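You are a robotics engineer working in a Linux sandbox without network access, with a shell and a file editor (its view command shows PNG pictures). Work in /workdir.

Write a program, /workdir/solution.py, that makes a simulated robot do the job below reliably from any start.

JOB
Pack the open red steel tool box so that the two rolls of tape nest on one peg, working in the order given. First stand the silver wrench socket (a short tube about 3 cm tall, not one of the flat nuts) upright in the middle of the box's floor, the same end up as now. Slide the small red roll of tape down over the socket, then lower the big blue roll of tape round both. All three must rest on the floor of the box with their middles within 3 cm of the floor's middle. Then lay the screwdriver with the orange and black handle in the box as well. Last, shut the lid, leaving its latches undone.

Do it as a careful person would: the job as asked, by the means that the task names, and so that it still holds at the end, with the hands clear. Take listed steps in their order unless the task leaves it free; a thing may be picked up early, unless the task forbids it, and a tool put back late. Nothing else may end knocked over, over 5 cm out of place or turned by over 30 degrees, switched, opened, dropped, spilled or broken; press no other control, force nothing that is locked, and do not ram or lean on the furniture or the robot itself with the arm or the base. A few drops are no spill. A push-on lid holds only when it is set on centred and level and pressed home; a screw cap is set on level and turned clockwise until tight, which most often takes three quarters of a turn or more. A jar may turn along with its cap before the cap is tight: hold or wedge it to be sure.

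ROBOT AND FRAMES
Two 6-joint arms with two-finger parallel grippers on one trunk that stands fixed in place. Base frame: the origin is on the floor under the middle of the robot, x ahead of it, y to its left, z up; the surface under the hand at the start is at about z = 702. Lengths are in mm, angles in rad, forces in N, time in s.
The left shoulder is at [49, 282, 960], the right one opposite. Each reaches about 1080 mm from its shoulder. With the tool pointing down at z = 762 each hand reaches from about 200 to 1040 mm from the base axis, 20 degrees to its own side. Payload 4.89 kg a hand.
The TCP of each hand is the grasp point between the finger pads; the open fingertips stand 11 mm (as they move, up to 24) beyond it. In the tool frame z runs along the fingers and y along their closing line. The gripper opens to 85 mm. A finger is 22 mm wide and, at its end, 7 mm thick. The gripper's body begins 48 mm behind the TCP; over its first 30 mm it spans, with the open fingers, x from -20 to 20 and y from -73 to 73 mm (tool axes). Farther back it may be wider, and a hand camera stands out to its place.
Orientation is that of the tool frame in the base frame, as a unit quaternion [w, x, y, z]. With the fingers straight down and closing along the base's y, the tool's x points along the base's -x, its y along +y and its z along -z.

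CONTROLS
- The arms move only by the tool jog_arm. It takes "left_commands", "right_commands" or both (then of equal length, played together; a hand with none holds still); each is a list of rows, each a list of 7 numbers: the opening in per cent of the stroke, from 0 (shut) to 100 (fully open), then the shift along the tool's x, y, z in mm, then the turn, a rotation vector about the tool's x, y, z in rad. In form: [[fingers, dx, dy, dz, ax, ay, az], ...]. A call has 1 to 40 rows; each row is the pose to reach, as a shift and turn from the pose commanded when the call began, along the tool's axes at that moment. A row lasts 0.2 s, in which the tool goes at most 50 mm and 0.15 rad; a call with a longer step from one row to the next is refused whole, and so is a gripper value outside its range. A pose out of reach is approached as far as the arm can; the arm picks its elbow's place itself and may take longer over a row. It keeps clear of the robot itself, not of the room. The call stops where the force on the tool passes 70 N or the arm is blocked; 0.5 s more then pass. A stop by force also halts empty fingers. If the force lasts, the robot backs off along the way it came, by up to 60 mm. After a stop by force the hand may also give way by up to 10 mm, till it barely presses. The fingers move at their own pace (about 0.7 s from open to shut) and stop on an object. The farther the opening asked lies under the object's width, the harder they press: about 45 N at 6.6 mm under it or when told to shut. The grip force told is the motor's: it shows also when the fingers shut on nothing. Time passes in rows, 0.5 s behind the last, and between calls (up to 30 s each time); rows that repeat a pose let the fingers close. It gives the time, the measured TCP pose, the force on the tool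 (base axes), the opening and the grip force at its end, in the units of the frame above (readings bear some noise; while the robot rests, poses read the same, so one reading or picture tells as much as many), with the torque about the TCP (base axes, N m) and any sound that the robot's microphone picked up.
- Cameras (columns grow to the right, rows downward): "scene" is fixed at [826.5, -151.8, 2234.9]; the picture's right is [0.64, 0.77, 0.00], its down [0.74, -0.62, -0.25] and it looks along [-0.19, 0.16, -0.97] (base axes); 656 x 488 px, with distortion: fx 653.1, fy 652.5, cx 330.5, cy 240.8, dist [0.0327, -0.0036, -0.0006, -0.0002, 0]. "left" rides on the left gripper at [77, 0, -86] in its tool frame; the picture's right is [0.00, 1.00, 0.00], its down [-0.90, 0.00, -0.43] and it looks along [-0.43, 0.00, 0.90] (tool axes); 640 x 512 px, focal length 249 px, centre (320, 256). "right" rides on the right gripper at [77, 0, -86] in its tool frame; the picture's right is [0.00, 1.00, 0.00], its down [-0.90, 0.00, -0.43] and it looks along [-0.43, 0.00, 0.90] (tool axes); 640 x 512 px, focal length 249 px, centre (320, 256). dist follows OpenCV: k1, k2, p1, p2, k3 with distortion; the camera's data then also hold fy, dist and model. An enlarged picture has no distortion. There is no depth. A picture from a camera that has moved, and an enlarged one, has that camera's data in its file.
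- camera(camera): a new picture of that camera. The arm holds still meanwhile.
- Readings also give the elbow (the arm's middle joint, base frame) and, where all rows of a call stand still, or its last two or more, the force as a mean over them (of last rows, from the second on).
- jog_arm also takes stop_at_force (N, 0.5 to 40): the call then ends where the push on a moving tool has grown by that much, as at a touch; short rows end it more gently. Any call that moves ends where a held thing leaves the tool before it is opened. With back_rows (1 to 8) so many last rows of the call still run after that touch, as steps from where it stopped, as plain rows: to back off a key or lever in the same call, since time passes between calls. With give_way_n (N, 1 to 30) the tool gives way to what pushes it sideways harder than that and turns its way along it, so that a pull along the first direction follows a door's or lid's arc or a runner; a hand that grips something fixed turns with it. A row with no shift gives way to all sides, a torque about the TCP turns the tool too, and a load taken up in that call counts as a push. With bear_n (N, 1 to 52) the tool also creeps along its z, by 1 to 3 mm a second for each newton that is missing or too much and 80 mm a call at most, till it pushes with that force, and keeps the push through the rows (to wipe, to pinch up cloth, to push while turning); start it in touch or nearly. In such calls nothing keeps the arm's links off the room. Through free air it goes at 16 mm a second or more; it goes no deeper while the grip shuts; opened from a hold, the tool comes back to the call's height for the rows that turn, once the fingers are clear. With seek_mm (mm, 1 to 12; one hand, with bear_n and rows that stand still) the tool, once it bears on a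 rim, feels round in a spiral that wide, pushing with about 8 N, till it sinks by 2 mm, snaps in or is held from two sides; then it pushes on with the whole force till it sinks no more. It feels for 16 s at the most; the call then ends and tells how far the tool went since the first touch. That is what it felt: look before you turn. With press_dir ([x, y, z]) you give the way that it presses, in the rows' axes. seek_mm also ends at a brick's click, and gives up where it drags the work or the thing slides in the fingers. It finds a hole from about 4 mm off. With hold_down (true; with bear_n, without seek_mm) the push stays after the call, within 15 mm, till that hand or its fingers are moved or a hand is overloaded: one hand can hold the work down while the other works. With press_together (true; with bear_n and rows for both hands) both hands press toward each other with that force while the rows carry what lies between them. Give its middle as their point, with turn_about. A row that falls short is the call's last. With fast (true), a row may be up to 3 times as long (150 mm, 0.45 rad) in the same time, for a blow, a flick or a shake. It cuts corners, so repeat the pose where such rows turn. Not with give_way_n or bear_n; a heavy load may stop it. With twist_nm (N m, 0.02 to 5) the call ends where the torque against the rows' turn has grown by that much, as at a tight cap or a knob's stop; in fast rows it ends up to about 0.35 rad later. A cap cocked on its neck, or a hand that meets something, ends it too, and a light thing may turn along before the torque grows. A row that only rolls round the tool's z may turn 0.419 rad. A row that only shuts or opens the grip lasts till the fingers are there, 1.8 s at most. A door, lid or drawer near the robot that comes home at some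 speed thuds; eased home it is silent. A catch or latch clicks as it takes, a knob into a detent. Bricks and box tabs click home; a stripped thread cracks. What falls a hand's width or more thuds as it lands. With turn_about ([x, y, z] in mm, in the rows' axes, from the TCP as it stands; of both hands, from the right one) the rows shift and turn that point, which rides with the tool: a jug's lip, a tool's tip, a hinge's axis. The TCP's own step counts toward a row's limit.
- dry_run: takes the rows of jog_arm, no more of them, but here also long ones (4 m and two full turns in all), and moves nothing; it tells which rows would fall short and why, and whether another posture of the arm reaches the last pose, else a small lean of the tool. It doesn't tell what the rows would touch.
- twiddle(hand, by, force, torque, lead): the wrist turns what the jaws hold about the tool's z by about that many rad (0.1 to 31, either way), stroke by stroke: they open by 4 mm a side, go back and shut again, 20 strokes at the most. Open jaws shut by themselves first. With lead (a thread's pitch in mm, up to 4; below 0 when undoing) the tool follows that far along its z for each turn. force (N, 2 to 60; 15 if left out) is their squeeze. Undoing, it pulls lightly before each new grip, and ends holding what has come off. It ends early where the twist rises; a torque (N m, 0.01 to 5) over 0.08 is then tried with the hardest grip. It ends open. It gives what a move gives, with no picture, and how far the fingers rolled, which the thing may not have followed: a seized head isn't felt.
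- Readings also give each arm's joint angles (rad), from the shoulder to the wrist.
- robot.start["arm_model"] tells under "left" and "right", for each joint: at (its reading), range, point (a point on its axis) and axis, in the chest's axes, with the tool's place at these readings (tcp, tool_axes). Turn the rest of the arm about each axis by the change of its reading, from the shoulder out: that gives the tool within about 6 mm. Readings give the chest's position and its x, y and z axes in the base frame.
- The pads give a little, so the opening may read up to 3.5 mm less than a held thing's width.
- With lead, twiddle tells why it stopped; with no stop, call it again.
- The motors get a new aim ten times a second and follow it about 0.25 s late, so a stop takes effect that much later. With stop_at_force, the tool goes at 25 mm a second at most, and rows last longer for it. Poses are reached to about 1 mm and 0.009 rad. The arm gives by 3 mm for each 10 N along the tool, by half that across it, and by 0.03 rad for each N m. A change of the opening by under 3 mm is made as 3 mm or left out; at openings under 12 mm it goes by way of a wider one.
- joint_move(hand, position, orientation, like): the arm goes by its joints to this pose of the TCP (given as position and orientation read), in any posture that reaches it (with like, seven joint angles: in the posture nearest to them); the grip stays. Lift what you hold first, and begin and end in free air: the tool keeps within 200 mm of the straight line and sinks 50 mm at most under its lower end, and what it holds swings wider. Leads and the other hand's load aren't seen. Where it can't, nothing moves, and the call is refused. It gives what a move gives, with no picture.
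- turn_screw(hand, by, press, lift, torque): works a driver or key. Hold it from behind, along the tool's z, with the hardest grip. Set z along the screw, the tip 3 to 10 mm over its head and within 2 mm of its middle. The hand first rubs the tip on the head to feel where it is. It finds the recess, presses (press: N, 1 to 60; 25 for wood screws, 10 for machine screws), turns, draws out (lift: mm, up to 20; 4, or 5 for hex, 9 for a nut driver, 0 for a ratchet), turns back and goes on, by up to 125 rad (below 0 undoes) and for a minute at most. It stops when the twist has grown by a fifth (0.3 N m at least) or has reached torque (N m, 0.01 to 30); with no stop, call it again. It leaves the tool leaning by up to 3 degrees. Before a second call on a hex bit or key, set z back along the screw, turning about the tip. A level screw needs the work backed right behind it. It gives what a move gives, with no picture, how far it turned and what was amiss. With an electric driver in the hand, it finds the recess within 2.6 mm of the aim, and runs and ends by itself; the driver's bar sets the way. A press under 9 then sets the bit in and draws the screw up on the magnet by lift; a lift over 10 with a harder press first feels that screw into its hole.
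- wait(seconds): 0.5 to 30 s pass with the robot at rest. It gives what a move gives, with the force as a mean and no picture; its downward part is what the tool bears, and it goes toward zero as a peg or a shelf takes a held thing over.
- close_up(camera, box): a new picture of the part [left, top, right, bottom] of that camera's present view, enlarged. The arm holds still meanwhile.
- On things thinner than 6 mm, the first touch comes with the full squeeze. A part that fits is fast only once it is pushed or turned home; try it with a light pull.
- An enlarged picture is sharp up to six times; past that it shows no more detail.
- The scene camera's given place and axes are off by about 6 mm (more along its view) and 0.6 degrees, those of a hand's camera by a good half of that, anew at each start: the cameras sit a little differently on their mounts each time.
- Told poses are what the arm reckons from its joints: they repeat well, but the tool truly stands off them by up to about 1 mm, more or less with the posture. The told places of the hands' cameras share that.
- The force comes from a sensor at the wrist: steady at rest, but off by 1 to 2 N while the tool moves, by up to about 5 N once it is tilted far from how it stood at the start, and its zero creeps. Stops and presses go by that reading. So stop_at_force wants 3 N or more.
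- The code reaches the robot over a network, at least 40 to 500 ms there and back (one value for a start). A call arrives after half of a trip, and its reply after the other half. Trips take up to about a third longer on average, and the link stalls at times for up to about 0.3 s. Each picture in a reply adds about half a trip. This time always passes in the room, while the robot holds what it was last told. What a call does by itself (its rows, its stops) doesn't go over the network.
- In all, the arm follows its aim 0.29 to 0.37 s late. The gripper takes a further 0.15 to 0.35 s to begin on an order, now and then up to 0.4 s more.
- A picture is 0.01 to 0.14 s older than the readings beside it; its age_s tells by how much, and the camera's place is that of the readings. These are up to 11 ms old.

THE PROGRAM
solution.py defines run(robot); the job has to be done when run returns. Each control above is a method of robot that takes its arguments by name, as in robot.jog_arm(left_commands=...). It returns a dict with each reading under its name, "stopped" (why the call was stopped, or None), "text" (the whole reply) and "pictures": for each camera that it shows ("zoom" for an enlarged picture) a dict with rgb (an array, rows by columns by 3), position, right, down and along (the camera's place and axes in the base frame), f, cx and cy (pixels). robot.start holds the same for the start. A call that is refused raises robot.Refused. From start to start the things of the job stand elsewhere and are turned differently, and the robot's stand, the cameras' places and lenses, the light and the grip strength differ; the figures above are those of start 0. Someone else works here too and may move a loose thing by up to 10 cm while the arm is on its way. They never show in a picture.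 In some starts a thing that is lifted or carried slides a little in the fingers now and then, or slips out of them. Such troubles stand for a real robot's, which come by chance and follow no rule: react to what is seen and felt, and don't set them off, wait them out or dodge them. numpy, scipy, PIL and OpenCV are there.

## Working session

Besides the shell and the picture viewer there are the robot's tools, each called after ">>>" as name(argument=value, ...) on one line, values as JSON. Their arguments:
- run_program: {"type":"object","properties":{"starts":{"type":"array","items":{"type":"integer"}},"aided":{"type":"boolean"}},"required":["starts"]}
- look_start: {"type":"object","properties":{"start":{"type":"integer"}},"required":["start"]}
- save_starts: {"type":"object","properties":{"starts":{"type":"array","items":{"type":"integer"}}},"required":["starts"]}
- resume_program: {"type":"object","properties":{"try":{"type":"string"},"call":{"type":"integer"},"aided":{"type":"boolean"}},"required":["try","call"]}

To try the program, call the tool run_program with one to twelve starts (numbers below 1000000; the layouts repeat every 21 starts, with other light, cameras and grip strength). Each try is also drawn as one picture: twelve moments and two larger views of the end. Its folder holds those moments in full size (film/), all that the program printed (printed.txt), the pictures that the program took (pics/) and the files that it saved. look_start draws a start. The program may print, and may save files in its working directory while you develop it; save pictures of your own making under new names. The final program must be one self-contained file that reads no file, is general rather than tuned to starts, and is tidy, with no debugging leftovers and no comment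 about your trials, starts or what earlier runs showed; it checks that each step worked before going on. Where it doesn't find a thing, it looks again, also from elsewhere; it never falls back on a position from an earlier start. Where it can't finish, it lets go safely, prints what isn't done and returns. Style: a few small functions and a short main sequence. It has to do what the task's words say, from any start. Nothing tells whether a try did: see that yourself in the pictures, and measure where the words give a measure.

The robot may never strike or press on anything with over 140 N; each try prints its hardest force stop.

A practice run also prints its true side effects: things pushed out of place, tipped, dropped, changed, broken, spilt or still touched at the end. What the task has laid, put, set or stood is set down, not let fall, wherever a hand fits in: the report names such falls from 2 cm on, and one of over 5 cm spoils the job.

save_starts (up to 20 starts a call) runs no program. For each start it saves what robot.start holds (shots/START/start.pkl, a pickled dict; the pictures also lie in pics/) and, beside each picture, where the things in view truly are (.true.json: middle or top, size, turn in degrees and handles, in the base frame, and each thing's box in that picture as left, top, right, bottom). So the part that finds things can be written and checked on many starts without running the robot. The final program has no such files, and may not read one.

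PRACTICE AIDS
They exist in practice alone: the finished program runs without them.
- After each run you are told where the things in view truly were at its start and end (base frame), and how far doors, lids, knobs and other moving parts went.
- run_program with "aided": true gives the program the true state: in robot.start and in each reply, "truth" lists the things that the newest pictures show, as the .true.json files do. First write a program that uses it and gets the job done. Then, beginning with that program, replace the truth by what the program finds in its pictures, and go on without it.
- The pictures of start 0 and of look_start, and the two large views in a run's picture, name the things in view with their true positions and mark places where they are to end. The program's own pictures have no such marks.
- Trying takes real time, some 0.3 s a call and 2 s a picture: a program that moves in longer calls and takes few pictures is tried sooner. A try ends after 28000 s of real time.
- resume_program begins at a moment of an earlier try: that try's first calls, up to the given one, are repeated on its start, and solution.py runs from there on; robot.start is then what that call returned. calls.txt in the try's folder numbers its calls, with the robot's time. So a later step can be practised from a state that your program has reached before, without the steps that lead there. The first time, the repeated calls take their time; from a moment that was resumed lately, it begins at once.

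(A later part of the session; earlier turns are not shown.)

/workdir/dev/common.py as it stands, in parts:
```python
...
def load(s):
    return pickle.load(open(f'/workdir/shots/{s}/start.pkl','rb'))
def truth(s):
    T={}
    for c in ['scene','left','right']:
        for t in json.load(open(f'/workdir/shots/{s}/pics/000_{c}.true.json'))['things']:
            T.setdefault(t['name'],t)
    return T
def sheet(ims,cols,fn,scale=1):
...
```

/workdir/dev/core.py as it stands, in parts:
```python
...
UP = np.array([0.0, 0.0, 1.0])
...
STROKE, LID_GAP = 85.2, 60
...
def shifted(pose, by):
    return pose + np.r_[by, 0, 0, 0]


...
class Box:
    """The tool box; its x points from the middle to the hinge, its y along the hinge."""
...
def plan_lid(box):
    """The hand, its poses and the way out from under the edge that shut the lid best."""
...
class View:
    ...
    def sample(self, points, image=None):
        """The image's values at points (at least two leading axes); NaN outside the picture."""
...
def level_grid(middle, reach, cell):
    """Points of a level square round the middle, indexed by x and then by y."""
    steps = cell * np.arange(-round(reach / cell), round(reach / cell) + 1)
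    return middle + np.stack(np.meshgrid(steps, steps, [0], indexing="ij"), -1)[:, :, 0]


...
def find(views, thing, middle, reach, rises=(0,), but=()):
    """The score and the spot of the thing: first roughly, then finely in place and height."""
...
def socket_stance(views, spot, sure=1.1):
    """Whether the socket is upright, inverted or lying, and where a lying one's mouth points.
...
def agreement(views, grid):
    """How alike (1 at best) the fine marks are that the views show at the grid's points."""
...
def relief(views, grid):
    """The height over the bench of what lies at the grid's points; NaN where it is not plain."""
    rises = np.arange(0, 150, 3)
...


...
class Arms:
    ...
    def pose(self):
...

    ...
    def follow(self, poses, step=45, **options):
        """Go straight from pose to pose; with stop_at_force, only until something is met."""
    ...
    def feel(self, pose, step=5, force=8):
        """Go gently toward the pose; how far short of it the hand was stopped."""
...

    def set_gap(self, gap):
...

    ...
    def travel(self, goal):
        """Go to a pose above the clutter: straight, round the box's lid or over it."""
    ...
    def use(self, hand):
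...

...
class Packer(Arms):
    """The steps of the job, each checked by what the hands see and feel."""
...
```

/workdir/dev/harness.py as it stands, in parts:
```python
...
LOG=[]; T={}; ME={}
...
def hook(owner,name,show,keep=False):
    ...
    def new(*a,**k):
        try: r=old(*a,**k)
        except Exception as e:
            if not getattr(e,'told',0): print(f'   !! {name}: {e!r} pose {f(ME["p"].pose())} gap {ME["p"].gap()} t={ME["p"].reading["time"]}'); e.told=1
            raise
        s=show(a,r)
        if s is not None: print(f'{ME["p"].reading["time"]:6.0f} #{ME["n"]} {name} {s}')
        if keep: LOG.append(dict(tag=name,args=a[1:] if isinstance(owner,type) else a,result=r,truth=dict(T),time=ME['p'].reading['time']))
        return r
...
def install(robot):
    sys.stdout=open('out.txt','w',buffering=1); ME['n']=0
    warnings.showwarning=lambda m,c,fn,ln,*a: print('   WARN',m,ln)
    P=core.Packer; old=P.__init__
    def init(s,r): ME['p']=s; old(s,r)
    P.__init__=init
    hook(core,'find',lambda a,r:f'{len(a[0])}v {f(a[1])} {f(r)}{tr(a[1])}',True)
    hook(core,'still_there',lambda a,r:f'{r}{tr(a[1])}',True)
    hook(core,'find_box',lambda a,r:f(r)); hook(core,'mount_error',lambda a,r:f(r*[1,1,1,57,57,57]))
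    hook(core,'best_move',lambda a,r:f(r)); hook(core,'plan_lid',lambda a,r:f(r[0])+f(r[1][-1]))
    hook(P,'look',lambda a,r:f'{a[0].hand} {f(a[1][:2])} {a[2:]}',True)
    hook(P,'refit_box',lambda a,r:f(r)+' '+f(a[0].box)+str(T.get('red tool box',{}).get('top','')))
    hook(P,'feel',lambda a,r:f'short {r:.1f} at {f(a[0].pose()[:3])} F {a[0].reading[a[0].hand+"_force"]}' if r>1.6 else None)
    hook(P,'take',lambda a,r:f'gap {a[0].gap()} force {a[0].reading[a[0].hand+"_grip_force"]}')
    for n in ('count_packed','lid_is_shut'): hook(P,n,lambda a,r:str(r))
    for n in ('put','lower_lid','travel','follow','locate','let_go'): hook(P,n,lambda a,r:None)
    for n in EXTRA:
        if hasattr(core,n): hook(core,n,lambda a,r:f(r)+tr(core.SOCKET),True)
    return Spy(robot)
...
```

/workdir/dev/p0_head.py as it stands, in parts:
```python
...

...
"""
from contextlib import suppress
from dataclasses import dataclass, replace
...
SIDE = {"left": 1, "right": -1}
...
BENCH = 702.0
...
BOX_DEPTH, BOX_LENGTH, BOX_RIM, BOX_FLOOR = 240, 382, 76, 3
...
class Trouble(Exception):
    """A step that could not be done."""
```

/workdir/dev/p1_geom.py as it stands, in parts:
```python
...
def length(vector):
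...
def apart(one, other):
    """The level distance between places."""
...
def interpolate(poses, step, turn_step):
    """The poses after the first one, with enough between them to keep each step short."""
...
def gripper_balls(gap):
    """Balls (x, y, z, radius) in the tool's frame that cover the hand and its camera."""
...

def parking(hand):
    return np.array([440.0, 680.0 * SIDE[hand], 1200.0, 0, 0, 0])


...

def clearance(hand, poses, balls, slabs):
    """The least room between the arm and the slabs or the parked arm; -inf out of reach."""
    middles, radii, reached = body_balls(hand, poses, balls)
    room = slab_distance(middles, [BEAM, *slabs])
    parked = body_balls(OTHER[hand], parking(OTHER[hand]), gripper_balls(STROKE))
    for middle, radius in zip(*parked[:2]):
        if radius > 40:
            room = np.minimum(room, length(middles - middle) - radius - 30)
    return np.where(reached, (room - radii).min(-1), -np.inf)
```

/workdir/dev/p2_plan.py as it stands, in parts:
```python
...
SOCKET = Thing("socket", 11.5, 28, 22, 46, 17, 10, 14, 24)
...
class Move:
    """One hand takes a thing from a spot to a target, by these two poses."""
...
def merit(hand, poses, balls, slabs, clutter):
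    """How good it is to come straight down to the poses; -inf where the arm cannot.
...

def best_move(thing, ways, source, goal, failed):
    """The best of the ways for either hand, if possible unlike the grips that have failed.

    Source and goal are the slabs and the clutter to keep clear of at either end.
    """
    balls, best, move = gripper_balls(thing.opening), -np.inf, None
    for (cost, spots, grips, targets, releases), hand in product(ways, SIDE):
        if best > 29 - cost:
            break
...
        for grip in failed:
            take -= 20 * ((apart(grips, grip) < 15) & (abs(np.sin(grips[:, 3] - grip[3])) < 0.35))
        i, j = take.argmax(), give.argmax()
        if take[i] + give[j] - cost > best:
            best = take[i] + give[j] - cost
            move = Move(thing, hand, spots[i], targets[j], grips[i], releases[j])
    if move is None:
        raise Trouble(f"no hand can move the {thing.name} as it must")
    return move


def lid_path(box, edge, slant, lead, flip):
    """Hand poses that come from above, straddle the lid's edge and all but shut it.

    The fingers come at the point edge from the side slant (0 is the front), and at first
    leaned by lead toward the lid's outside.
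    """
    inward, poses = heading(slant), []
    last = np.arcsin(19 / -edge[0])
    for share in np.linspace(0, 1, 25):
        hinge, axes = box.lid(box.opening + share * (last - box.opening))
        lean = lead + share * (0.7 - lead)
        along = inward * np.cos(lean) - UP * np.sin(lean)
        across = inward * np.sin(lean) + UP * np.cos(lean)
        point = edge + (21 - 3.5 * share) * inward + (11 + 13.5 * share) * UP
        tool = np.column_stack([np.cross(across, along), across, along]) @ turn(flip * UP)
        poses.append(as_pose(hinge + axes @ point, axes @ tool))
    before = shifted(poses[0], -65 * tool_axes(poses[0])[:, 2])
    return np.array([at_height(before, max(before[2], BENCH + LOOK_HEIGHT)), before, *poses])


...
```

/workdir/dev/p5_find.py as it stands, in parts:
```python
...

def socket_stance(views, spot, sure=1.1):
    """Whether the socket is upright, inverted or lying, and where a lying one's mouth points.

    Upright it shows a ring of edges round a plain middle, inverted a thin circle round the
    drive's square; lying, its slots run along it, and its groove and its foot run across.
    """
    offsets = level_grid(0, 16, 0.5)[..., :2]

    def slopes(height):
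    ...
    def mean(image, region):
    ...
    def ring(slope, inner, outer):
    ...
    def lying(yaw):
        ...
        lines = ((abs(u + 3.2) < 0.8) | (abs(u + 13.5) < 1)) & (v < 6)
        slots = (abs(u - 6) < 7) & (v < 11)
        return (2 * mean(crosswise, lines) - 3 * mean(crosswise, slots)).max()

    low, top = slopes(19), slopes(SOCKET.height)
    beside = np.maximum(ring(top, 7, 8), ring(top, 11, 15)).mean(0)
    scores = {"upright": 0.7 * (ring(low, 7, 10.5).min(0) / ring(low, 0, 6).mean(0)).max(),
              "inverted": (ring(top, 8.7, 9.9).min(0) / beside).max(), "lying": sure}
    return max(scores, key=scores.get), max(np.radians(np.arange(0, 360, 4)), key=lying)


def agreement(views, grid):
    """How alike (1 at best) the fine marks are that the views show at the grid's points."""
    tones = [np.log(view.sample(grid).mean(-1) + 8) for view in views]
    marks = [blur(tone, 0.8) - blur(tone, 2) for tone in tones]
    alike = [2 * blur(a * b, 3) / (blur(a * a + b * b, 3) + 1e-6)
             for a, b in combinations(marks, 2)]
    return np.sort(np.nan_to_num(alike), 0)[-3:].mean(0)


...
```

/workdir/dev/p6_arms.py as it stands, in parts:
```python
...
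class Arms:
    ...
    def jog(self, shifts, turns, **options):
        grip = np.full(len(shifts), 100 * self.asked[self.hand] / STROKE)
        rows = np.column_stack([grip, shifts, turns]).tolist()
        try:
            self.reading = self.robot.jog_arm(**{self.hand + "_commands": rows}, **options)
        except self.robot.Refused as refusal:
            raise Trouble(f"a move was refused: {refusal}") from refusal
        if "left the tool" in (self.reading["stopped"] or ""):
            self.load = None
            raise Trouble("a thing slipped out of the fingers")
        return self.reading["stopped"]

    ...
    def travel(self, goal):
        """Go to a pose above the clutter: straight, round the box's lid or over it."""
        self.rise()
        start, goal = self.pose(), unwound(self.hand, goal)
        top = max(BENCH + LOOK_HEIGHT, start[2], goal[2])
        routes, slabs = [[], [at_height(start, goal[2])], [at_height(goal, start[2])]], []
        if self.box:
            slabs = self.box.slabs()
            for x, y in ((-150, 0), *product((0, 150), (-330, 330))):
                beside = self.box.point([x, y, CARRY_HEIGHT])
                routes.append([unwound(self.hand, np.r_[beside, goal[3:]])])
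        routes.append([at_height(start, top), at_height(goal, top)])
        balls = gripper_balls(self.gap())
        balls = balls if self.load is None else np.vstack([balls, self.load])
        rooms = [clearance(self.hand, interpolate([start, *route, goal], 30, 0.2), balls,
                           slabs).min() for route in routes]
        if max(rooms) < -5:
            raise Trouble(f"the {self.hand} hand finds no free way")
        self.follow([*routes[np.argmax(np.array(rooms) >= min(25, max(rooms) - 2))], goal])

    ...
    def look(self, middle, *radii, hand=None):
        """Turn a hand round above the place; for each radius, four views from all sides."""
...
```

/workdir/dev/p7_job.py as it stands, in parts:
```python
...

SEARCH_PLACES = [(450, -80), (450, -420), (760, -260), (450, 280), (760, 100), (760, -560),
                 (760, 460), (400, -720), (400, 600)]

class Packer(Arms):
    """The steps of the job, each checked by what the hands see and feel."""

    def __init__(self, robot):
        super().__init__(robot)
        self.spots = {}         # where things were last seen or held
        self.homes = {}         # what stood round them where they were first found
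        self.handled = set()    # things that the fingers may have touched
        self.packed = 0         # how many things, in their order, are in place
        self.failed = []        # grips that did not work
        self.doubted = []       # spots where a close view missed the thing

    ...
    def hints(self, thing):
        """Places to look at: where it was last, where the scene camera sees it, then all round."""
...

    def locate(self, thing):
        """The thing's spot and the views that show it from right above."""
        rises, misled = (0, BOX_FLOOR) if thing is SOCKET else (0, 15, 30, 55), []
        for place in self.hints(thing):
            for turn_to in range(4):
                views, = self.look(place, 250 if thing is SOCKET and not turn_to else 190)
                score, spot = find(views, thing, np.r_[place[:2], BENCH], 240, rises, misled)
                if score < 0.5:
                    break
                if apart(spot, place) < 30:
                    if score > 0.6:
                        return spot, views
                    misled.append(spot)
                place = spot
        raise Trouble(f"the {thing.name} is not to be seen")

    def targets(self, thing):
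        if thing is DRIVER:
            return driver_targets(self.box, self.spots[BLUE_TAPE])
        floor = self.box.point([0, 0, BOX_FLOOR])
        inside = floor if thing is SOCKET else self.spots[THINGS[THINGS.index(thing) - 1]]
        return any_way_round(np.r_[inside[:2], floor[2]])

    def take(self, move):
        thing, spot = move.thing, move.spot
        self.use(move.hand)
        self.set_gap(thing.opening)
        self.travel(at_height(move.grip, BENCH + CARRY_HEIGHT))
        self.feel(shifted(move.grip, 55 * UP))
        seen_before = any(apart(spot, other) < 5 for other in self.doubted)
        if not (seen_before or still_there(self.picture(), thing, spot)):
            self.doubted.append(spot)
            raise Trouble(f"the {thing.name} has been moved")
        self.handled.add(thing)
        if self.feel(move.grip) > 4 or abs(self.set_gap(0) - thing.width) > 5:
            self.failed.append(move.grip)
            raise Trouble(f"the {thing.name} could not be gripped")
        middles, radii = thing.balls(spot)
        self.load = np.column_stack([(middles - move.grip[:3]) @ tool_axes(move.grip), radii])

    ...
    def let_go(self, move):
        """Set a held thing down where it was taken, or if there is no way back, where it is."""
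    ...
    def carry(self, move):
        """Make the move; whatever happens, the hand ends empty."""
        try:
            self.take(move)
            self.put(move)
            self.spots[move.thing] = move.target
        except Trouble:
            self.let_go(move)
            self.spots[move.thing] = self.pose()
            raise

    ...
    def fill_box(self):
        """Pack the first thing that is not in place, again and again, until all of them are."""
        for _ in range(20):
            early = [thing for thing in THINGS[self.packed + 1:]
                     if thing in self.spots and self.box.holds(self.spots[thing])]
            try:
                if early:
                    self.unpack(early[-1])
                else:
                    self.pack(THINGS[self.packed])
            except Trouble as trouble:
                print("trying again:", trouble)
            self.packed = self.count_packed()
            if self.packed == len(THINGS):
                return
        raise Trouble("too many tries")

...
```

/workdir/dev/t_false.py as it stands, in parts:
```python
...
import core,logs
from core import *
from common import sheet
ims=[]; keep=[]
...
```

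View /workdir/dev/a.png

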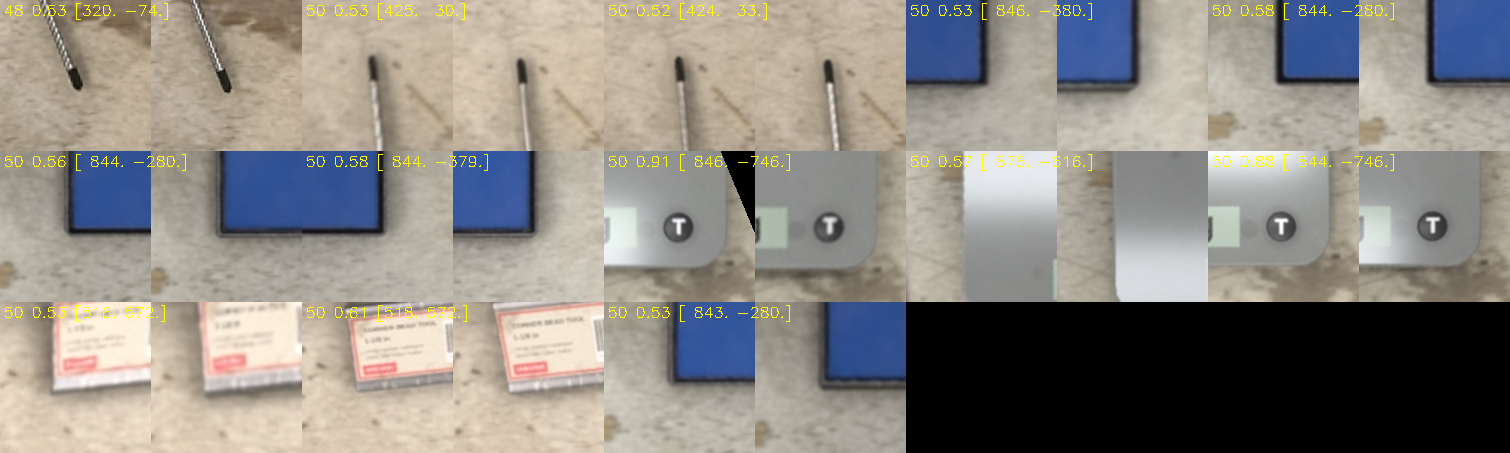

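```bash
cd /workdir/dev; rm ../runs/013_start50/log.pkl ../runs/013_start48/log.pkl ../runs/013_start42/log.pkl; du -sh ../runs; df -h /workdir | tail -1; python - <<'E'
import re
s=open('p5_find.py').read()
i=s.index('def socket_stance'); j=s.index('def agreement')
t=s[i:j].replace('def socket_stance','def raw_stance').replace('    return max(scores, key=scores.get), max(np.radians(np.arange(0, 360, 4)), key=lying)',
'''    yaws=np.radians(np.arange(0, 360, 4)); L=np.array([lying(y) for y in yaws]); E=np.median(length(low),0)[20:-20,20:-20].mean()
    return scores["upright"],scores["inverted"],L.max()/E,L.max(),(ring(low, 7, 10.5).min(0)).max()''')
open('raw_stance.py','w').write('from core import *\n'+t)
E
cat > t_false2.py <<'E'
import pickle,numpy as np
from raw_stance import *
K=pickle.load(open('sock_cands.pkl','rb'))
for want in (True,False):
  print(want)
  for r,true,sc,sp,V,pl in K:
    if true==want: print(r,'%.2f'%sc,'off %3.0f'%apart(sp,pl),'f %4.0f'%V[0].lens[0],'%.2f %.2f %.2f %.3f %.3f'%raw_stance(V,sp),sp[:2].round())
S=pickle.load(open('stances.pkl','rb'))
for e in S:
    if e['true']['tilt']: print(e['true']['tilt'],'%.2f %.2f %.2f %.3f %.3f'%raw_stance(e['wide'],e['found']),end=' | ')
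E
python t_false2.py
```

```text
4.4G	../runs
/dev/vda        252G  6.3G   75G   8% /
True
42 0.94 off 139 f  435 3.58 1.00 1.90 0.084 0.068 [ 316. -118.]
42 1.08 off   1 f  585 6.50 1.51 2.10 0.068 0.056 [ 316. -118.]
42 1.05 off  95 f  434 4.18 1.40 2.03 0.072 0.047 [ 269. -201.]
43 0.99 off 151 f  434 4.80 1.12 2.23 0.109 0.076 [ 387. -217.]
43 1.06 off   1 f  582 6.82 1.72 2.36 0.100 0.077 [ 388. -216.]
43 0.97 off   0 f  585 9.67 1.46 2.45 0.131 0.104 [791. 189.]
44 0.97 off 161 f  435 1.63 0.82 1.82 0.063 0.034 [544.  50.]
44 0.91 off   2 f  588 3.21 1.07 2.54 0.088 0.053 [542.  49.]
44 0.95 off   2 f  585 7.14 1.81 2.70 0.125 0.080 [742. 191.]
45 1.01 off  51 f  432 6.31 1.39 2.24 0.061 0.047 [ 492. -109.]
45 1.01 off   0 f  585 6.00 1.07 2.14 0.068 0.062 [ 492. -109.]
45 0.94 off   1 f  585 6.20 1.69 2.40 0.106 0.076 [791. 189.]
46 0.69 off  93 f  434 1.53 1.24 1.54 0.024 0.017 [414.   6.]
46 1.04 off   0 f  590 3.98 1.24 2.14 0.066 0.054 [414.   5.]
46 1.04 off  57 f  435 5.37 0.98 2.30 0.065 0.045 [465. -20.]
46 1.01 off   2 f  590 3.36 1.46 2.05 0.061 0.043 [464. -19.]
46 0.97 off   5 f  588 7.57 1.60 2.40 0.104 0.078 [745. 187.]
47 0.96 off  94 f  434 2.38 1.32 1.43 0.037 0.030 [429.  12.]
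47 1.03 off   3 f  590 3.64 1.38 2.57 0.085 0.048 [429.   8.]
47 1.02 off   3 f  582 8.26 1.86 2.35 0.110 0.083 [793. 137.]
48 0.86 off 226 f  434 1.37 0.93 1.44 0.046 0.040 [ 280. -270.]
49 0.97 off 130 f  434 4.96 1.78 1.90 0.094 0.076 [ 406. -203.]
49 0.98 off   2 f  580 7.62 1.46 2.22 0.097 0.078 [ 408. -202.]
49 1.00 off  83 f  434 7.63 1.76 2.56 0.109 0.065 [ 325. -207.]
49 1.01 off   0 f  593 4.61 1.19 2.38 0.088 0.052 [ 325. -207.]
49 0.90 off   2 f  580 8.41 1.76 2.41 0.123 0.099 [741. 135.]
51 0.91 off  67 f  435 5.10 1.23 2.41 0.102 0.051 [384. -89.]
51 0.95 off   0 f  582 5.58 1.85 2.69 0.102 0.063 [384. -89.]
51 0.85 off   2 f  585 7.12 1.79 2.29 0.107 0.084 [792. 189.]
52 0.84 off 153 f  432 1.29 0.93 1.64 0.058 0.043 [500.  64.]
52 0.64 off   2 f  593 2.75 1.10 2.27 0.091 0.061 [500.  63.]
52 0.75 off   3 f  590 7.97 1.48 2.29 0.119 0.096 [720. 225.]
False
48 0.53 off 130 f  434 0.23 0.60 2.43 0.113 0.024 [320. -74.]
48 0.52 off   2 f  582 0.25 0.74 2.04 0.089 0.025 [318. -74.]
50 0.53 off 113 f  432 0.30 0.63 2.39 0.092 0.025 [425.  30.]
50 0.52 off   3 f  596 0.26 0.66 2.13 0.091 0.028 [424.  33.]
50 0.53 off 147 f  443 0.32 0.77 4.30 0.211 0.041 [ 846. -380.]
50 0.58 off 101 f  585 0.25 0.50 4.80 0.286 0.043 [ 844. -280.]
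50 0.56 off   1 f  604 0.28 0.56 4.55 0.248 0.037 [ 844. -280.]
50 0.58 off  98 f  602 0.32 0.59 4.63 0.256 0.045 [ 844. -379.]
50 0.91 off 205 f  434 0.48 0.48 2.79 0.159 0.064 [ 846. -746.]
50 0.57 off 134 f  555 0.70 0.72 4.38 0.020 0.003 [ 876. -616.]
50 0.88 off 134 f  569 0.41 0.58 2.98 0.175 0.058 [ 844. -746.]
50 0.53 off 119 f  432 1.12 1.13 3.70 0.102 0.027 [516. 572.]
50 0.61 off   2 f  590 1.01 1.00 2.66 0.078 0.032 [518. 572.]
50 0.47 off  40 f  593 0.79 0.79 3.48 0.111 0.027 [558. 571.]
50 0.46 off  59 f  599 0.48 0.73 2.25 0.067 0.025 [365.  26.]
50 0.53 off  85 f  448 0.36 0.71 3.86 0.168 0.032 [ 843. -280.]
50 0.46 off  88 f  596 0.36 0.83 3.23 0.095 0.028 [336.  25.]
50 0.45 off 160 f  435 0.88 0.87 4.03 0.124 0.023 [557. 570.]
90 0.40 0.72 3.14 0.235 0.060 | 180 0.85 2.50 2.03 0.091 0.056 | 90 0.37 0.58 2.91 0.234 0.048 | 90 0.28 0.52 3.85 0.321 0.044 | 90 0.28 0.46 3.75 0.318 0.046 | 90 0.33 0.48 3.14 0.235 0.037 | 90 0.45 0.70 2.41 0.168 0.055 | 90 0.37 0.57 3.27 0.214 0.043 | 90 0.52 0.78 4.39 0.303 0.071 | 90 0.50 0.77 4.27 0.297 0.071 | 90 0.43 0.70 3.53 0.232 0.046 | 90 0.55 0.83 3.54 0.238 0.048 | 90 0.49 0.80 3.86 0.245 0.062 | 90 0.49 0.80 3.85 0.246 0.064 | 90 0.41 0.51 3.08 0.223 0.048 | 90 0.39 0.59 3.09 0.188 0.037 | 90 0.41 0.50 3.12 0.235 0.051 | 90 0.51 0.88 4.31 0.300 0.069 | 90 0.52 0.88 4.56 0.320 0.070 | 
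```

```bash
cd /workdir/dev; cat > t_false3.py <<'E'
import pickle,numpy as np
from core import *
K=pickle.load(open('sock_cands.pkl','rb'))
def onfloor(V,sp):
    g=level_grid(sp[:3],40,1.25); return np.mean(agreement(V,g)[apart(g,sp)>22]>0.55)
for want in (True,False):
  print(want,[('%s %.2f'%(r,onfloor(V,sp))) for r,true,sc,sp,V,pl in K if true==want and V[0].lens[0]>500])
S=pickle.load(open('stances.pkl','rb'))
print([round(onfloor(e['wide'],e['found']),2) for e in S])
from common import truth
print([truth(s)['socket']['centre'][:2] for s in range(21) if 'socket' in truth(s)])
E
python t_false3.py; cd ../runs; for s in 43 44 45 47 49 51 52; do grep -B2 plan_lid 013_start$s/out.txt | grep -v find; done; grep -A12 plan_lid 013_start44/out.txt | cut -c1-150; sed -n 238,262p 013_start44/calls.txt | cut -c1-150
```

```text
True ['42 1.00', '43 1.00', '43 0.99', '44 0.83', '44 0.91', '45 1.00', '45 0.87', '46 1.00', '46 1.00', '46 0.91', '47 1.00', '47 1.00', '49 1.00', '49 1.00', '49 0.89', '51 1.00', '51 0.79', '52 0.98', '52 0.73']
False ['48 0.95', '50 0.94', '50 0.73', '50 0.73', '50 0.76', '50 0.38', '50 0.41', '50 0.62', '50 0.30', '50 0.89', '50 0.83']
[np.float64(1.0), np.float64(0.98), np.float64(1.0), np.float64(0.99), np.float64(0.9), np.float64(0.9), np.float64(1.0), np.float64(1.0), np.float64(0.98), np.float64(0.91), np.float64(0.66), np.float64(0.67), np.float64(1.0), np.float64(0.98), np.float64(1.0), np.float64(0.99), np.float64(0.81), np.float64(0.83), np.float64(1.0), np.float64(0.99), np.float64(1.0), np.float64(0.99), np.float64(0.99), np.float64(0.99)]
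[[317.0, -118.0], [388.0, -216.0], [543.0, 49.0], [491.0, -108.0], [414.0, 5.0], [430.0, 9.0], [281.0, -269.0], [408.0, -200.0], [262.0, -255.0], [383.0, -89.0], [499.0, 64.0], [458.0, -186.0], [277.0, -207.0], [276.0, -134.0], [222.0, -198.0], [348.0, 10.0], [678.0, -53.0], [309.0, -162.0], [478.0, -101.0], [513.0, -26.0], [443.0, -37.0]]
   528 #245 count_packed 4
   528 #245 plan_lid left[725.1 366.8 820.5 0.58 -0.82 0.09]
   563 #242 count_packed 4
   563 #242 plan_lid left[639.4 142.3 820.1 4.69 0.79 0.00]
   690 #285 count_packed 4
   690 #285 plan_lid left[724.8 367.0 820.5 0.58 -0.82 0.09]
   521 #246 count_packed 4
   521 #246 plan_lid right[716.8 -35.7 820.5 -0.63 0.82 0.09]
   521 #247 count_packed 4
   521 #247 plan_lid left[641.9 188.1 820.1 4.69 0.79 -0.00]
   481 #245 count_packed 4
   481 #245 plan_lid left[725.6 367.6 820.5 0.58 -0.82 0.09]
   473 #212 count_packed 4
   473 #212 plan_lid left[795.6 401.4 820.5 2.51 0.82 0.09]
   563 #242 plan_lid left[639.4 142.3 820.1 4.69 0.79 0.00]
   SOUND heard: thud 591.9
   610 #260 look left [660.4 191.9] (200,)
   610 #260 lid_is_shut True
done: the box is packed and shut
cpu 49 calls 261
238 558.6 s close_up
239 559.0 s close_up
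240 562.6 s jog_arm
241 562.8 s close_up
242 563.1 s close_up
243 569.5 s jog_arm
244 572.0 s jog_arm
245 574.3 s jog_arm
246 578.0 s jog_arm
247 583.4 s jog_arm
248 586.1 s jog_arm
249 590.0 s jog_arm
250 591.9 s jog_arm
251 593.2 s jog_arm
252 595.1 s jog_arm
253 598.0 s jog_arm
254 598.2 s close_up
255 601.8 s jog_arm
256 602.0 s close_up
257 605.6 s jog_arm
258 605.9 s close_up
259 609.5 s jog_arm
260 609.7 s close_up
261 614.2 s jog_arm
```

```bash
cd /workdir; grep refit runs/013_start44/out.txt | tail -1; cat > solution.py <<'E'
import sys
sys.path.insert(0,'/workdir/dev')
import harness as H, core
from core import *
def main(robot):
    p=core.Packer(robot); p.hand='left'
    p.box=Box(np.array(BOXM),np.radians(BOXY),np.radians(BOXO))
    hand,poses,outward=plan_lid(p.box)
    p.use(hand); p.set_gap(LID_GAP); p.travel(poses[0]); p.feel(poses[1]); p.feel(poses[2])
    def show(k):
        r=p.reading; t=robot.camera(camera='scene')['truth']
        print(k,p.pose().round(1)[:3],r['left_force'],r['left_ft_torque'],[(x['name'][-8:],x.get('top') or x.get('centre'),x.get('at',x.get('turned_to',''))) for x in t if 'tool box lid'==x['name'] or 'top' in x and 'tool' in x['name']])
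    show(2)
    for k in range(4,27,2):
        p.follow(poses[k-1:k+1],20); show(k)
    under=p.pose()
    for s in (.25,.5,.75,1):
        p.follow([shifted(under,s*(18*outward-8*UP))],1.5); show(s)
def run(robot): H.run(robot,main)
E
python - <<'E'
import re
l=[l for l in open('/workdir/runs/013_start44/out.txt') if 'refit' in l][-1]
m=re.search(r'Box\(\[(.*?)\] (\S+) (\S+)\)',l)
s=open('/workdir/solution.py').read().replace('BOXM','['+m[1].replace(' ',',')+']').replace('BOXY',m[2]).replace('BOXO',m[3])
open('/workdir/solution.py','w').write(s)
E
```

```text
   563 #242 refit_box 116.35 Box([740.4 190.1 702.0] 358.8 100.3)[739.0, 189.0, 705.0]
```

>>> resume_program(try="013_start44", call=242, aided=true)

```text
start 44: the program ran to its end; ended at 606 s after 37 calls; force stops 0; side effects: tool box is still touched; tool box lid is still touched; picture: runs/014_start44/film.png
truly, at the start (base frame, mm): socket middle [543.0, 49.0, 716.0], turned 149.0 degrees; red tool box top [739.0, 189.0, 705.0], turned -91.0 degrees; insulating tape middle [384.0, -421.0, 711.0], turned -138.0 degrees; masking tape middle [362.0, -161.0, 714.0], turned -51.0 degrees; cross screwdriver middle [504.0, -86.0, 717.0], turned -101.0 degrees; tool box lid middle [905.0, 186.0, 896.0], turned to 100.0 degrees (shut 0.0, open 100.0); crimper anvil middle [574.0, 276.0, 819.0], slid to -0.0 (shut 0.0, open 11.0); left tool box latch middle [599.0, 332.0, 754.0], turned to 55.3 degrees (shut 0.0, open 60.0); rubber mallet middle [444.0, 247.0, 732.0], turned -127.0 degrees; crimper jaws middle [538.0, 272.0, 728.0], turned to -0.0 degrees (shut 0.0, open 6.0); corner bead crimper middle [554.0, 416.0, 746.0], turned -84.0 degrees; spark plugs carton middle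 [615.0, -125.0, 729.0], turned -99.0 degrees; right tool box latch middle [592.0, 53.0, 752.0], turned to 60.0 degrees (shut 0.0, open 60.0)
truly, at the end (base frame, mm): socket middle [732.0, 190.0, 719.0], turned 151.0 degrees; red tool box top [728.0, 188.0, 705.0], turned -92.0 degrees; insulating tape middle [732.0, 189.0, 714.0], turned 176.0 degrees; masking tape middle [734.0, 196.0, 717.0], turned -27.0 degrees; cross screwdriver middle [681.0, 125.0, 720.0], turned 118.0 degrees; tool box lid middle [729.0, 188.0, 805.0], turned to 3.0 degrees (shut 0.0, open 100.0); right tool box latch middle [579.0, 54.0, 752.0], turned to 60.0 degrees (shut 0.0, open 60.0); crimper anvil middle [574.0, 276.0, 819.0], slid to -0.0 (shut 0.0, open 11.0); red tool box middle [728.0, 188.0, 740.0], turned -92.0 degrees; crimper jaws middle [538.0, 272.0, 728.0], turned to -0.0 degrees (shut 0.0, open 6.0); left tool box latch middle [593.0, 334.0, 757.0], turned to 44.0 degrees (shut 0.0, open 60.0); rubber mallet middle [444.0, 247.0, 732.0], turned -127.0 degrees; corner bead crimper middle [554.0, 416.0, 746.0], turned -84.0 degrees; spark plugs carton middle [615.0, -125.0, 729.0], turned -99.0 degrees; fuel bottle cap middle [650.0, -700.0, 886.0], turned -90.0 degrees; blue brake pad box lid middle [633.0, 537.0, 756.0], turned to -0.0 degrees (shut 0.0, open 150.0)
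truly, parts that move: tool box lid turns from 0 (shut) to 100 (open) degrees: 100 at the start, 3 to 100 on the way, 3 at the end; crimper anvil slides from 0 (shut) to 11 (open) mm: -0 at the start, -0 to -0 on the way, -0 at the end; left tool box latch turns from 0 (shut) to 60 (open) degrees: 55.3 at the start, 43.8 to 55.5 on the way, 44 at the end; crimper jaws turns from 0 (shut) to 6 (open) degrees: -0 at the start, -0 to -0 on the way, -0 at the end; right tool box latch turns from 0 (shut) to 60 (open) degrees: 60 at the start, 60 to 60 on the way, 60 at the end; white hub carton right flap turns from -90 (shut) to 176 (open) degrees: 175 at the start, 175 to 175 on the way, 175 at the end; green brake pad box lid turns from 0 (shut) to 150 (open) degrees: -0 at the start, -0 to -0 on the way, -0 at the end; blue brake pad box lid turns from 0 (shut) to 150 (open) degrees: -0 at the start, -0 to -0 on the way, -0 at the end
```

```bash
cd /workdir; cat runs/014_start44/out.txt | cut -c1-230
```

```text
2 [912.2 135.8 994.7] [-0.1, -0.4, 0.3] [0.04, -0.01, 0.03] [('tool box', [739.0, 189.0, 705.0], ''), (' box lid', [905.0, 186.0, 896.0], '')]
4 [883.8 137.5 999.7] [1.6, -0.7, 0.6] [0.06, -0.02, 0.0] [('tool box', [739.0, 189.0, 705.0], ''), (' box lid', [895.0, 186.0, 899.0], '')]
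6 [ 853.3  137.7 1000.6] [0.9, -0.8, 0.3] [0.08, 0.01, 0.03] [('tool box', [739.0, 189.0, 705.0], ''), (' box lid', [878.0, 186.0, 902.0], '')]
8 [823.7 138.4 998.1] [0.5, -0.4, -0.4] [0.05, 0.06, 0.05] [('tool box', [739.0, 189.0, 705.0], ''), (' box lid', [863.0, 186.0, 903.0], '')]
10 [793.7 138.8 990.5] [-1.2, -0.7, -1.6] [0.1, -0.05, 0.09] [('tool box', [739.0, 189.0, 705.0], ''), (' box lid', [827.0, 187.0, 899.0], '')]
12 [767.5 139.6 979.1] [0.8, 0.6, -4.3] [0.03, -0.14, 0.02] [('tool box', [739.0, 189.0, 705.0], ''), (' box lid', [813.0, 187.0, 893.0], '')]
14 [741.2 140.5 964. ] [5.8, -2.4, -10.5] [0.0, -0.35, 0.05] [('tool box', [737.0, 190.0, 705.0], ''), (' box lid', [797.0, 188.0, 887.0], '')]
16 [715.9 141.1 949.1] [6.2, 0.4, -9.3] [0.03, -0.34, -0.04] [('tool box', [730.0, 189.0, 705.0], ''), (' box lid', [780.0, 186.0, 880.0], '')]
18 [691.3 140.  930.8] [-1.8, 0.0, -2.8] [0.06, -0.09, 0.02] [('tool box', [728.0, 188.0, 705.0], ''), (' box lid', [766.0, 186.0, 870.0], '')]
20 [674.3 141.6 903.1] [-3.6, -0.6, -2.3] [0.16, -0.13, 0.11] [('tool box', [728.0, 188.0, 705.0], ''), (' box lid', [755.0, 187.0, 857.0], '')]
22 [660.  141.9 876.9] [-0.5, -0.3, -3.9] [0.1, -0.16, 0.13] [('tool box', [728.0, 188.0, 705.0], ''), (' box lid', [745.0, 187.0, 844.0], '')]
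24 [646.9 142.2 850.1] [-2.0, -1.2, -4.4] [0.11, -0.18, 0.13] [('tool box', [728.0, 188.0, 705.0], ''), (' box lid', [737.0, 188.0, 830.0], '')]
26 [640.1 142.4 819.9] [-1.9, -0.1, -3.8] [0.12, -0.13, 0.11] [('tool box', [728.0, 188.0, 705.0], ''), (' box lid', [732.0, 188.0, 814.0], '')]
0.25 [635.8 142.4 817.6] [-1.2, -1.2, -5.0] [0.12, -0.15, 0.15] [('tool box', [728.0, 188.0, 705.0], ''), (' box lid', [731.0, 188.0, 811.0], '')]
0.5 [631.2 142.  815.9] [-1.1, -0.6, -4.6] [0.13, -0.11, 0.15] [('tool box', [728.0, 188.0, 705.0], ''), (' box lid', [730.0, 188.0, 809.0], '')]
0.75 [627.4 142.7 815.3] [2.2, -2.8, -1.5] [0.1, -0.19, 0.19] [('tool box', [728.0, 188.0, 705.0], ''), (' box lid', [730.0, 188.0, 807.0], '')]
1 [621.3 143.4 811.9] [2.2, -2.4, 0.2] [0.08, -0.15, 0.17] [('tool box', [728.0, 188.0, 705.0], ''), (' box lid', [729.0, 188.0, 805.0], '')]
cpu 1 calls 37
```

```bash
cd /workdir/dev; cat > ed.py <<'E'
def sub(fn,a,b):
    s=open(fn).read(); assert s.count(a)==1,(fn,a,s.count(a)); open(fn,'w').write(s.replace(a,b))
def between(fn,a,b,new):
    s=open(fn).read(); i=s.index(a); j=s.index(b,i) if b else len(s); open(fn,'w').write(s[:i]+new+s[j:])
E
python - <<'E'
from ed import *
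sub('p2_plan.py','''        point = edge + (21 - 3.5 * share) * inward + (11 + 13.5 * share) * UP
''','''        point = (edge + along * np.interp(share, [0, 0.3, 0.9, 1], [21, 6, 6, -2.4])
                 + across * np.interp(share, [0, 0.3], [11, LID_GAP / 2]))
''')
sub('p2_plan.py','''    leaned by lead toward the lid's outside.
''','''    leaned by lead toward the lid's outside.  Once the lid has tipped onto the lower pad,
    its edge stays on one spot of it, so that the box is not dragged.
''')
# parked arm: a margin in planning, none on the way
sub('p1_geom.py','def clearance(hand, poses, balls, slabs):','def clearance(hand, poses, balls, slabs, margin=30):')
sub('p1_geom.py','- radius - 30)','- radius - margin)')
between('p6_arms.py','        rooms = [clearance','    def park','''        paths = [interpolate([start, *route, goal], 30, 0.2) for route in routes]
        rooms = [clearance(self.hand, path, balls, slabs, margin=0).min() for path in paths]
        if max(rooms) < -5:
            raise Trouble(f"the {self.hand} hand finds no free way")
        self.follow([*routes[np.argmax(np.array(rooms) >= min(25, max(rooms) - 2))], goal])

''')
# failures count against the hand, the grip and the release
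between('p2_plan.py','def best_move','def lid_path','''def distrust(hand, poses, failed):
    """The cost of poses that are like those at which this hand or the other has failed."""
    return sum((apart(poses, pose) < 60) * (5 * (hand == which)
               + 15 * (apart(poses, pose) < 15) * (abs(np.sin(poses[:, 3] - pose[3])) < 0.35))
               for which, pose in failed)


def best_move(thing, ways, source, goal, failed):
    """The best of the ways for either hand; source and goal are each (slabs, clutter)."""
    balls, best, move = gripper_balls(thing.opening), -np.inf, None
    for (cost, spots, grips, targets, releases), hand in product(ways, SIDE):
        if best > 29 - cost:
            break
        take = merit(hand, grips, balls, *source) - distrust(hand, grips, failed)
        give = merit(hand, releases, balls, *goal) - distrust(hand, releases, failed)
        i, j = take.argmax(), give.argmax()
        if take[i] + give[j] - cost > best:
            best = take[i] + give[j] - cost
            move = Move(thing, hand, spots[i], targets[j], grips[i], releases[j])
    if move is None:
        raise Trouble(f"no hand can move the {thing.name} as it must")
    return move


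''')
sub('p0_head.py','''    """A step that could not be done."""
''','''    """A step that could not be done."""


class Mishap(Trouble):
    """A trouble that is no fault of the way the step was tried."""
''')
sub('p6_arms.py','raise Trouble("a thing slipped','raise Mishap("a thing slipped')
sub('p7_job.py','raise Trouble(f"the {thing.name} has been moved")','raise Mishap(f"the {thing.name} has been moved")')
sub('p7_job.py','''            self.failed.append(move.grip)
''','')
sub('p7_job.py','''        except Trouble:
            self.let_go(move)
''','''        except Trouble as trouble:
            if not isinstance(trouble, Mishap):
                self.failed.append((move.hand, move.grip if self.load is None else move.release))
            self.let_go(move)
''')
sub('p7_job.py','# grips that did not work','# hands and poses that did not work')
between('p7_job.py','SEARCH_PLACES','class Packer','''SEARCH_PLACES = [(400, -110), (720, 70), (400, -470), (720, -290), (400, 250), (720, 430),
                 (720, -650), (400, 610), (400, -830)]


''')
between('p7_job.py','    def locate(self','    def targets','''    def believable(self, thing, score, spot, views):
        """Whether a match is the thing; the socket is easily mistaken, so it is checked more."""
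        if thing is not SOCKET:
            return score > 0.6
        grid = level_grid(spot[:3], 40, 1.25)
        free = np.mean(agreement(views, grid)[apart(grid, spot) > 22] > 0.55) > 0.5
        fallen = thing in self.handled and score > 0.7
        return free and (fallen or socket_stance(views, spot, sure=1.6)[0] == "upright")

    def locate(self, thing):
        """The thing's spot and the views that show it from right above."""
        rises, misled = (0, BOX_FLOOR) if thing is SOCKET else (0, 15, 30, 55), []
        for place in self.hints(thing):
            for turn_to in range(4):
                views, = self.look(place, 250 if thing is SOCKET and not turn_to else 190)
                score, spot = find(views, thing, np.r_[place[:2], BENCH], 240, rises, misled)
                if score < 0.45:
                    break
                if apart(spot, place) < 30:
                    if self.believable(thing, score, spot, views):
                        return spot, views
                    misled.append(spot)
                place = spot
        raise Trouble(f"the {thing.name} is not to be seen")

''')
sub('p7_job.py','''        for _ in range(20):
''','''        troubles = Counter()
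        for _ in range(24):
''')
sub('p7_job.py','''                print("trying again:", trouble)
''','''                troubles[str(trouble)] += 1
                if troubles[str(trouble)] > 5:
                    raise
                print("trying again:", trouble)
''')
sub('p0_head.py','from contextlib','from collections import Counter\nfrom contextlib')
sub('harness.py',"for n in ('count_packed','lid_is_shut')","for n in ('count_packed','lid_is_shut','believable')")
sub('harness.py',"if keep: LOG.append","if keep and len(LOG)<160: LOG.append")
E
sh mk.sh; cat t_plan.py | head -40
```

```text
import time,sys
from core import *; import common
np.set_printoptions(precision=1,suppress=True,linewidth=200)
NAME={SOCKET:'socket',RED_TAPE:'insulating tape',BLUE_TAPE:'masking tape',DRIVER:'cross screwdriver'}
def tbox(T):
    c=np.r_[T['red tool box']['top'][:2],702.]; a=T['tool box lid']['axis']
    return Box(c,np.arctan2(-a[0],a[1]),np.radians(100))
rng=np.random.default_rng(0)
if __name__=='__main__':
  for s in range(21):
    T=common.truth(s)
    for k,v in (common.truth(s+21) if s<19 else {}).items(): T.setdefault(k,v)
    b=tbox(T); o=[s,b.middle[:2]]; mid=b.point([0,0,3]); t0=time.time()
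    for th in THINGS:
        if NAME[th] not in T: o.append('?'); continue
        t=T[NAME[th]]; y=np.radians(t['yaw']); sp=np.r_[t['centre'][:2],702,y]; sp[:3]-=52*heading(y)*(th is DRIVER)
        tg=driver_targets(b,mid) if th is DRIVER else any_way_round(mid); r=''
        for d in ([0,0],[0,-90],[-60,-60],[-70,0],[60,-60]):
            m=plan_move(th,sp+[*d,0,0],tg,b,None); r+='--- ' if m is None else f'{m.hand[0]}{np.degrees(m.grip[5]):.0f} '
        o.append('| '+r)
    h,P,out=plan_lid(b); print(*o,'| lid',h,b.local(P[-1]).round(0),round(time.time()-t0))
```

>>> resume_program(try="013_start44", call=242, aided=true)

```text
start 44: the program ran to its end; ended at 606 s after 37 calls; force stops 0; side effects: crimper anvil is still touched; picture: runs/015_start44/film.png
truly, at the start (base frame, mm): socket middle [543.0, 49.0, 716.0], turned 149.0 degrees; red tool box top [739.0, 189.0, 705.0], turned -91.0 degrees; insulating tape middle [384.0, -421.0, 711.0], turned -138.0 degrees; masking tape middle [362.0, -161.0, 714.0], turned -51.0 degrees; cross screwdriver middle [504.0, -86.0, 717.0], turned -101.0 degrees; tool box lid middle [905.0, 186.0, 896.0], turned to 100.0 degrees (shut 0.0, open 100.0); crimper anvil middle [574.0, 276.0, 819.0], slid to -0.0 (shut 0.0, open 11.0); left tool box latch middle [599.0, 332.0, 754.0], turned to 55.3 degrees (shut 0.0, open 60.0); rubber mallet middle [444.0, 247.0, 732.0], turned -127.0 degrees; crimper jaws middle [538.0, 272.0, 728.0], turned to -0.0 degrees (shut 0.0, open 6.0); corner bead crimper middle [554.0, 416.0, 746.0], turned -84.0 degrees; spark plugs carton middle [615.0, -125.0, 729.0], turned -99.0 degrees; right tool box latch middle [592.0, 53.0, 752.0], turned to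 60.0 degrees (shut 0.0, open 60.0)
truly, at the end (base frame, mm): socket middle [742.0, 191.0, 719.0], turned 152.0 degrees; red tool box top [739.0, 189.0, 705.0], turned -91.0 degrees; insulating tape middle [742.0, 190.0, 714.0], turned 178.0 degrees; masking tape middle [744.0, 197.0, 717.0], turned -26.0 degrees; cross screwdriver middle [692.0, 126.0, 720.0], turned 119.0 degrees; tool box lid middle [738.0, 189.0, 799.0], turned to -0.0 degrees (shut 0.0, open 100.0); crimper anvil middle [573.0, 277.0, 819.0], slid to -0.0 (shut 0.0, open 11.0); left tool box latch middle [599.0, 332.0, 754.0], turned to 55.4 degrees (shut 0.0, open 60.0); crimper jaws middle [537.0, 273.0, 728.0], turned to -0.0 degrees (shut 0.0, open 6.0); red tool box middle [739.0, 189.0, 740.0], turned -91.0 degrees; rubber mallet middle [444.0, 247.0, 732.0], turned -127.0 degrees; corner bead crimper middle [553.0, 418.0, 746.0], turned -84.0 degrees; right tool box latch middle [592.0, 53.0, 752.0], turned to 60.0 degrees (shut 0.0, open 60.0); blue brake pad box lid middle [633.0, 537.0, 756.0], turned to -0.0 degrees (shut 0.0, open 150.0); blue brake pad box middle [656.0, 539.0, 732.0], turned -84.0 degrees; green brake pad box lid middle [796.0, 542.0, 763.0], turned to -0.0 degrees (shut 0.0, open 150.0)
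truly, parts that move: tool box lid turns from 0 (shut) to 100 (open) degrees: 100 at the start, -0 to 100 on the way, -0 at the end; crimper anvil slides from 0 (shut) to 11 (open) mm: -0 at the start, -0 to -0 on the way, -0 at the end; left tool box latch turns from 0 (shut) to 60 (open) degrees: 55.3 at the start, 55.2 to 55.5 on the way, 55.4 at the end; crimper jaws turns from 0 (shut) to 6 (open) degrees: -0 at the start, -0 to -0 on the way, -0 at the end; right tool box latch turns from 0 (shut) to 60 (open) degrees: 60 at the start, 60 to 60 on the way, 60 at the end; white hub carton right flap turns from -90 (shut) to 176 (open) degrees: 175 at the start, 175 to 175 on the way, 175 at the end; red-printed nail carton front flap turns from -90 (shut) to 176 (open) degrees: 176 at the start, 176 to 176 on the way, 176 at the end; green brake pad box lid turns from 0 (shut) to 150 (open) degrees: -0 at the start, -0 to -0 on the way, -0 at the end
```

```bash
cd /workdir; cat runs/015_start44/out.txt | cut -c1-230
```

```text
2 [923.3 236.5 999.4] [-0.1, -0.4, 0.2] [0.05, -0.01, 0.03] [('tool box', [739.0, 189.0, 705.0], ''), (' box lid', [905.0, 186.0, 896.0], '')]
4 [ 894.3  236.8 1008.9] [1.1, 0.7, -0.9] [-0.05, -0.04, 0.0] [('tool box', [739.0, 189.0, 705.0], ''), (' box lid', [901.0, 186.0, 897.0], '')]
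6 [ 864.9  237.5 1013.7] [0.7, -0.2, 0.2] [0.02, 0.0, 0.02] [('tool box', [739.0, 189.0, 705.0], ''), (' box lid', [886.0, 186.0, 901.0], '')]
8 [ 835.1  237.8 1016.2] [0.8, -1.0, 0.3] [0.06, 0.07, 0.02] [('tool box', [739.0, 189.0, 705.0], ''), (' box lid', [871.0, 186.0, 903.0], '')]
10 [ 804.7  239.1 1010. ] [0.1, -0.6, -0.3] [0.09, 0.03, 0.08] [('tool box', [739.0, 189.0, 705.0], ''), (' box lid', [854.0, 187.0, 903.0], '')]
12 [774.  239.1 997.7] [-1.3, -0.8, -1.7] [0.09, 0.0, 0.07] [('tool box', [739.0, 189.0, 705.0], ''), (' box lid', [819.0, 187.0, 896.0], '')]
14 [745.1 240.4 979.6] [-1.7, -1.5, -1.7] [0.09, -0.06, 0.11] [('tool box', [739.0, 189.0, 705.0], ''), (' box lid', [803.0, 188.0, 889.0], '')]
16 [719.7 240.8 959. ] [-2.7, 0.0, -1.1] [0.15, -0.06, 0.08] [('tool box', [739.0, 189.0, 705.0], ''), (' box lid', [788.0, 188.0, 879.0], '')]
18 [696.8 241.2 933.8] [-3.2, -0.3, -0.8] [0.0, 0.04, 0.09] [('tool box', [739.0, 189.0, 705.0], ''), (' box lid', [775.0, 188.0, 868.0], '')]
20 [678.  241.7 906.6] [-3.5, -1.0, -2.0] [0.13, -0.04, 0.12] [('tool box', [739.0, 189.0, 705.0], ''), (' box lid', [763.0, 189.0, 855.0], '')]
22 [663.6 241.8 877.5] [-4.1, -0.4, -2.1] [0.12, 0.02, 0.21] [('tool box', [739.0, 189.0, 705.0], ''), (' box lid', [753.0, 189.0, 841.0], '')]
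24 [652.5 241.5 848. ] [-2.0, -0.2, -3.6] [0.06, -0.07, 0.16] [('tool box', [739.0, 189.0, 705.0], ''), (' box lid', [746.0, 189.0, 826.0], '')]
26 [642.2 242.  819.6] [-1.7, -2.1, -4.1] [0.08, -0.07, 0.17] [('tool box', [739.0, 189.0, 705.0], ''), (' box lid', [740.0, 189.0, 809.0], '')]
0.25 [637.9 241.8 817.4] [1.2, -3.3, -3.9] [0.18, 0.01, 0.21] [('tool box', [739.0, 189.0, 705.0], ''), (' box lid', [740.0, 189.0, 806.0], '')]
0.5 [634.2 241.6 816.7] [2.7, -7.1, -1.6] [0.27, 0.1, 0.41] [('tool box', [739.0, 189.0, 705.0], ''), (' box lid', [739.0, 189.0, 804.0], '')]
0.75 [629.1 242.1 815.1] [4.3, -7.7, 2.4] [0.33, 0.11, 0.44] [('tool box', [739.0, 189.0, 705.0], ''), (' box lid', [739.0, 189.0, 802.0], '')]
   SOUND heard: thud 605.6
1 [623.1 243.1 810.6] [0.7, -5.8, 1.5] [0.28, 0.11, 0.38] [('tool box', [739.0, 189.0, 705.0], ''), (' box lid', [738.0, 189.0, 799.0], '')]
cpu 1 calls 37
```

```bash
cd /workdir/dev; cat > t_front.py <<'E'
import pickle,numpy as np,cv2,logs
from core import *
from common import sheet
ims=[]
for r in ('44','52'):
    L=pickle.load(open(f'../runs/013_start{r}/log.pkl','rb'))
    looks=[e for e in L if e['tag']=='look']
    e=looks[-1]; V=e['result'][0]; ims.append(V[0].rgb); 
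    e2=looks[-2]; W=e2['result'][0]; mid=e2['args'][0]
    g=level_grid(mid[:3],400,2.5); h=relief(W,g)
    im=cv2.applyColorMap(np.uint8(np.nan_to_num(h)*1.7),cv2.COLORMAP_JET)[...,::-1].copy(); im[np.isnan(h)]=0
    ims+=[cv2.resize(im[::-1,::-1],(512,512)),cv2.resize(logs.u8(W[0].sample(g)),(512,512))]
sheet(ims,3,'a.png',0.8)
E
python t_front.py
```

```text
(no output)
```

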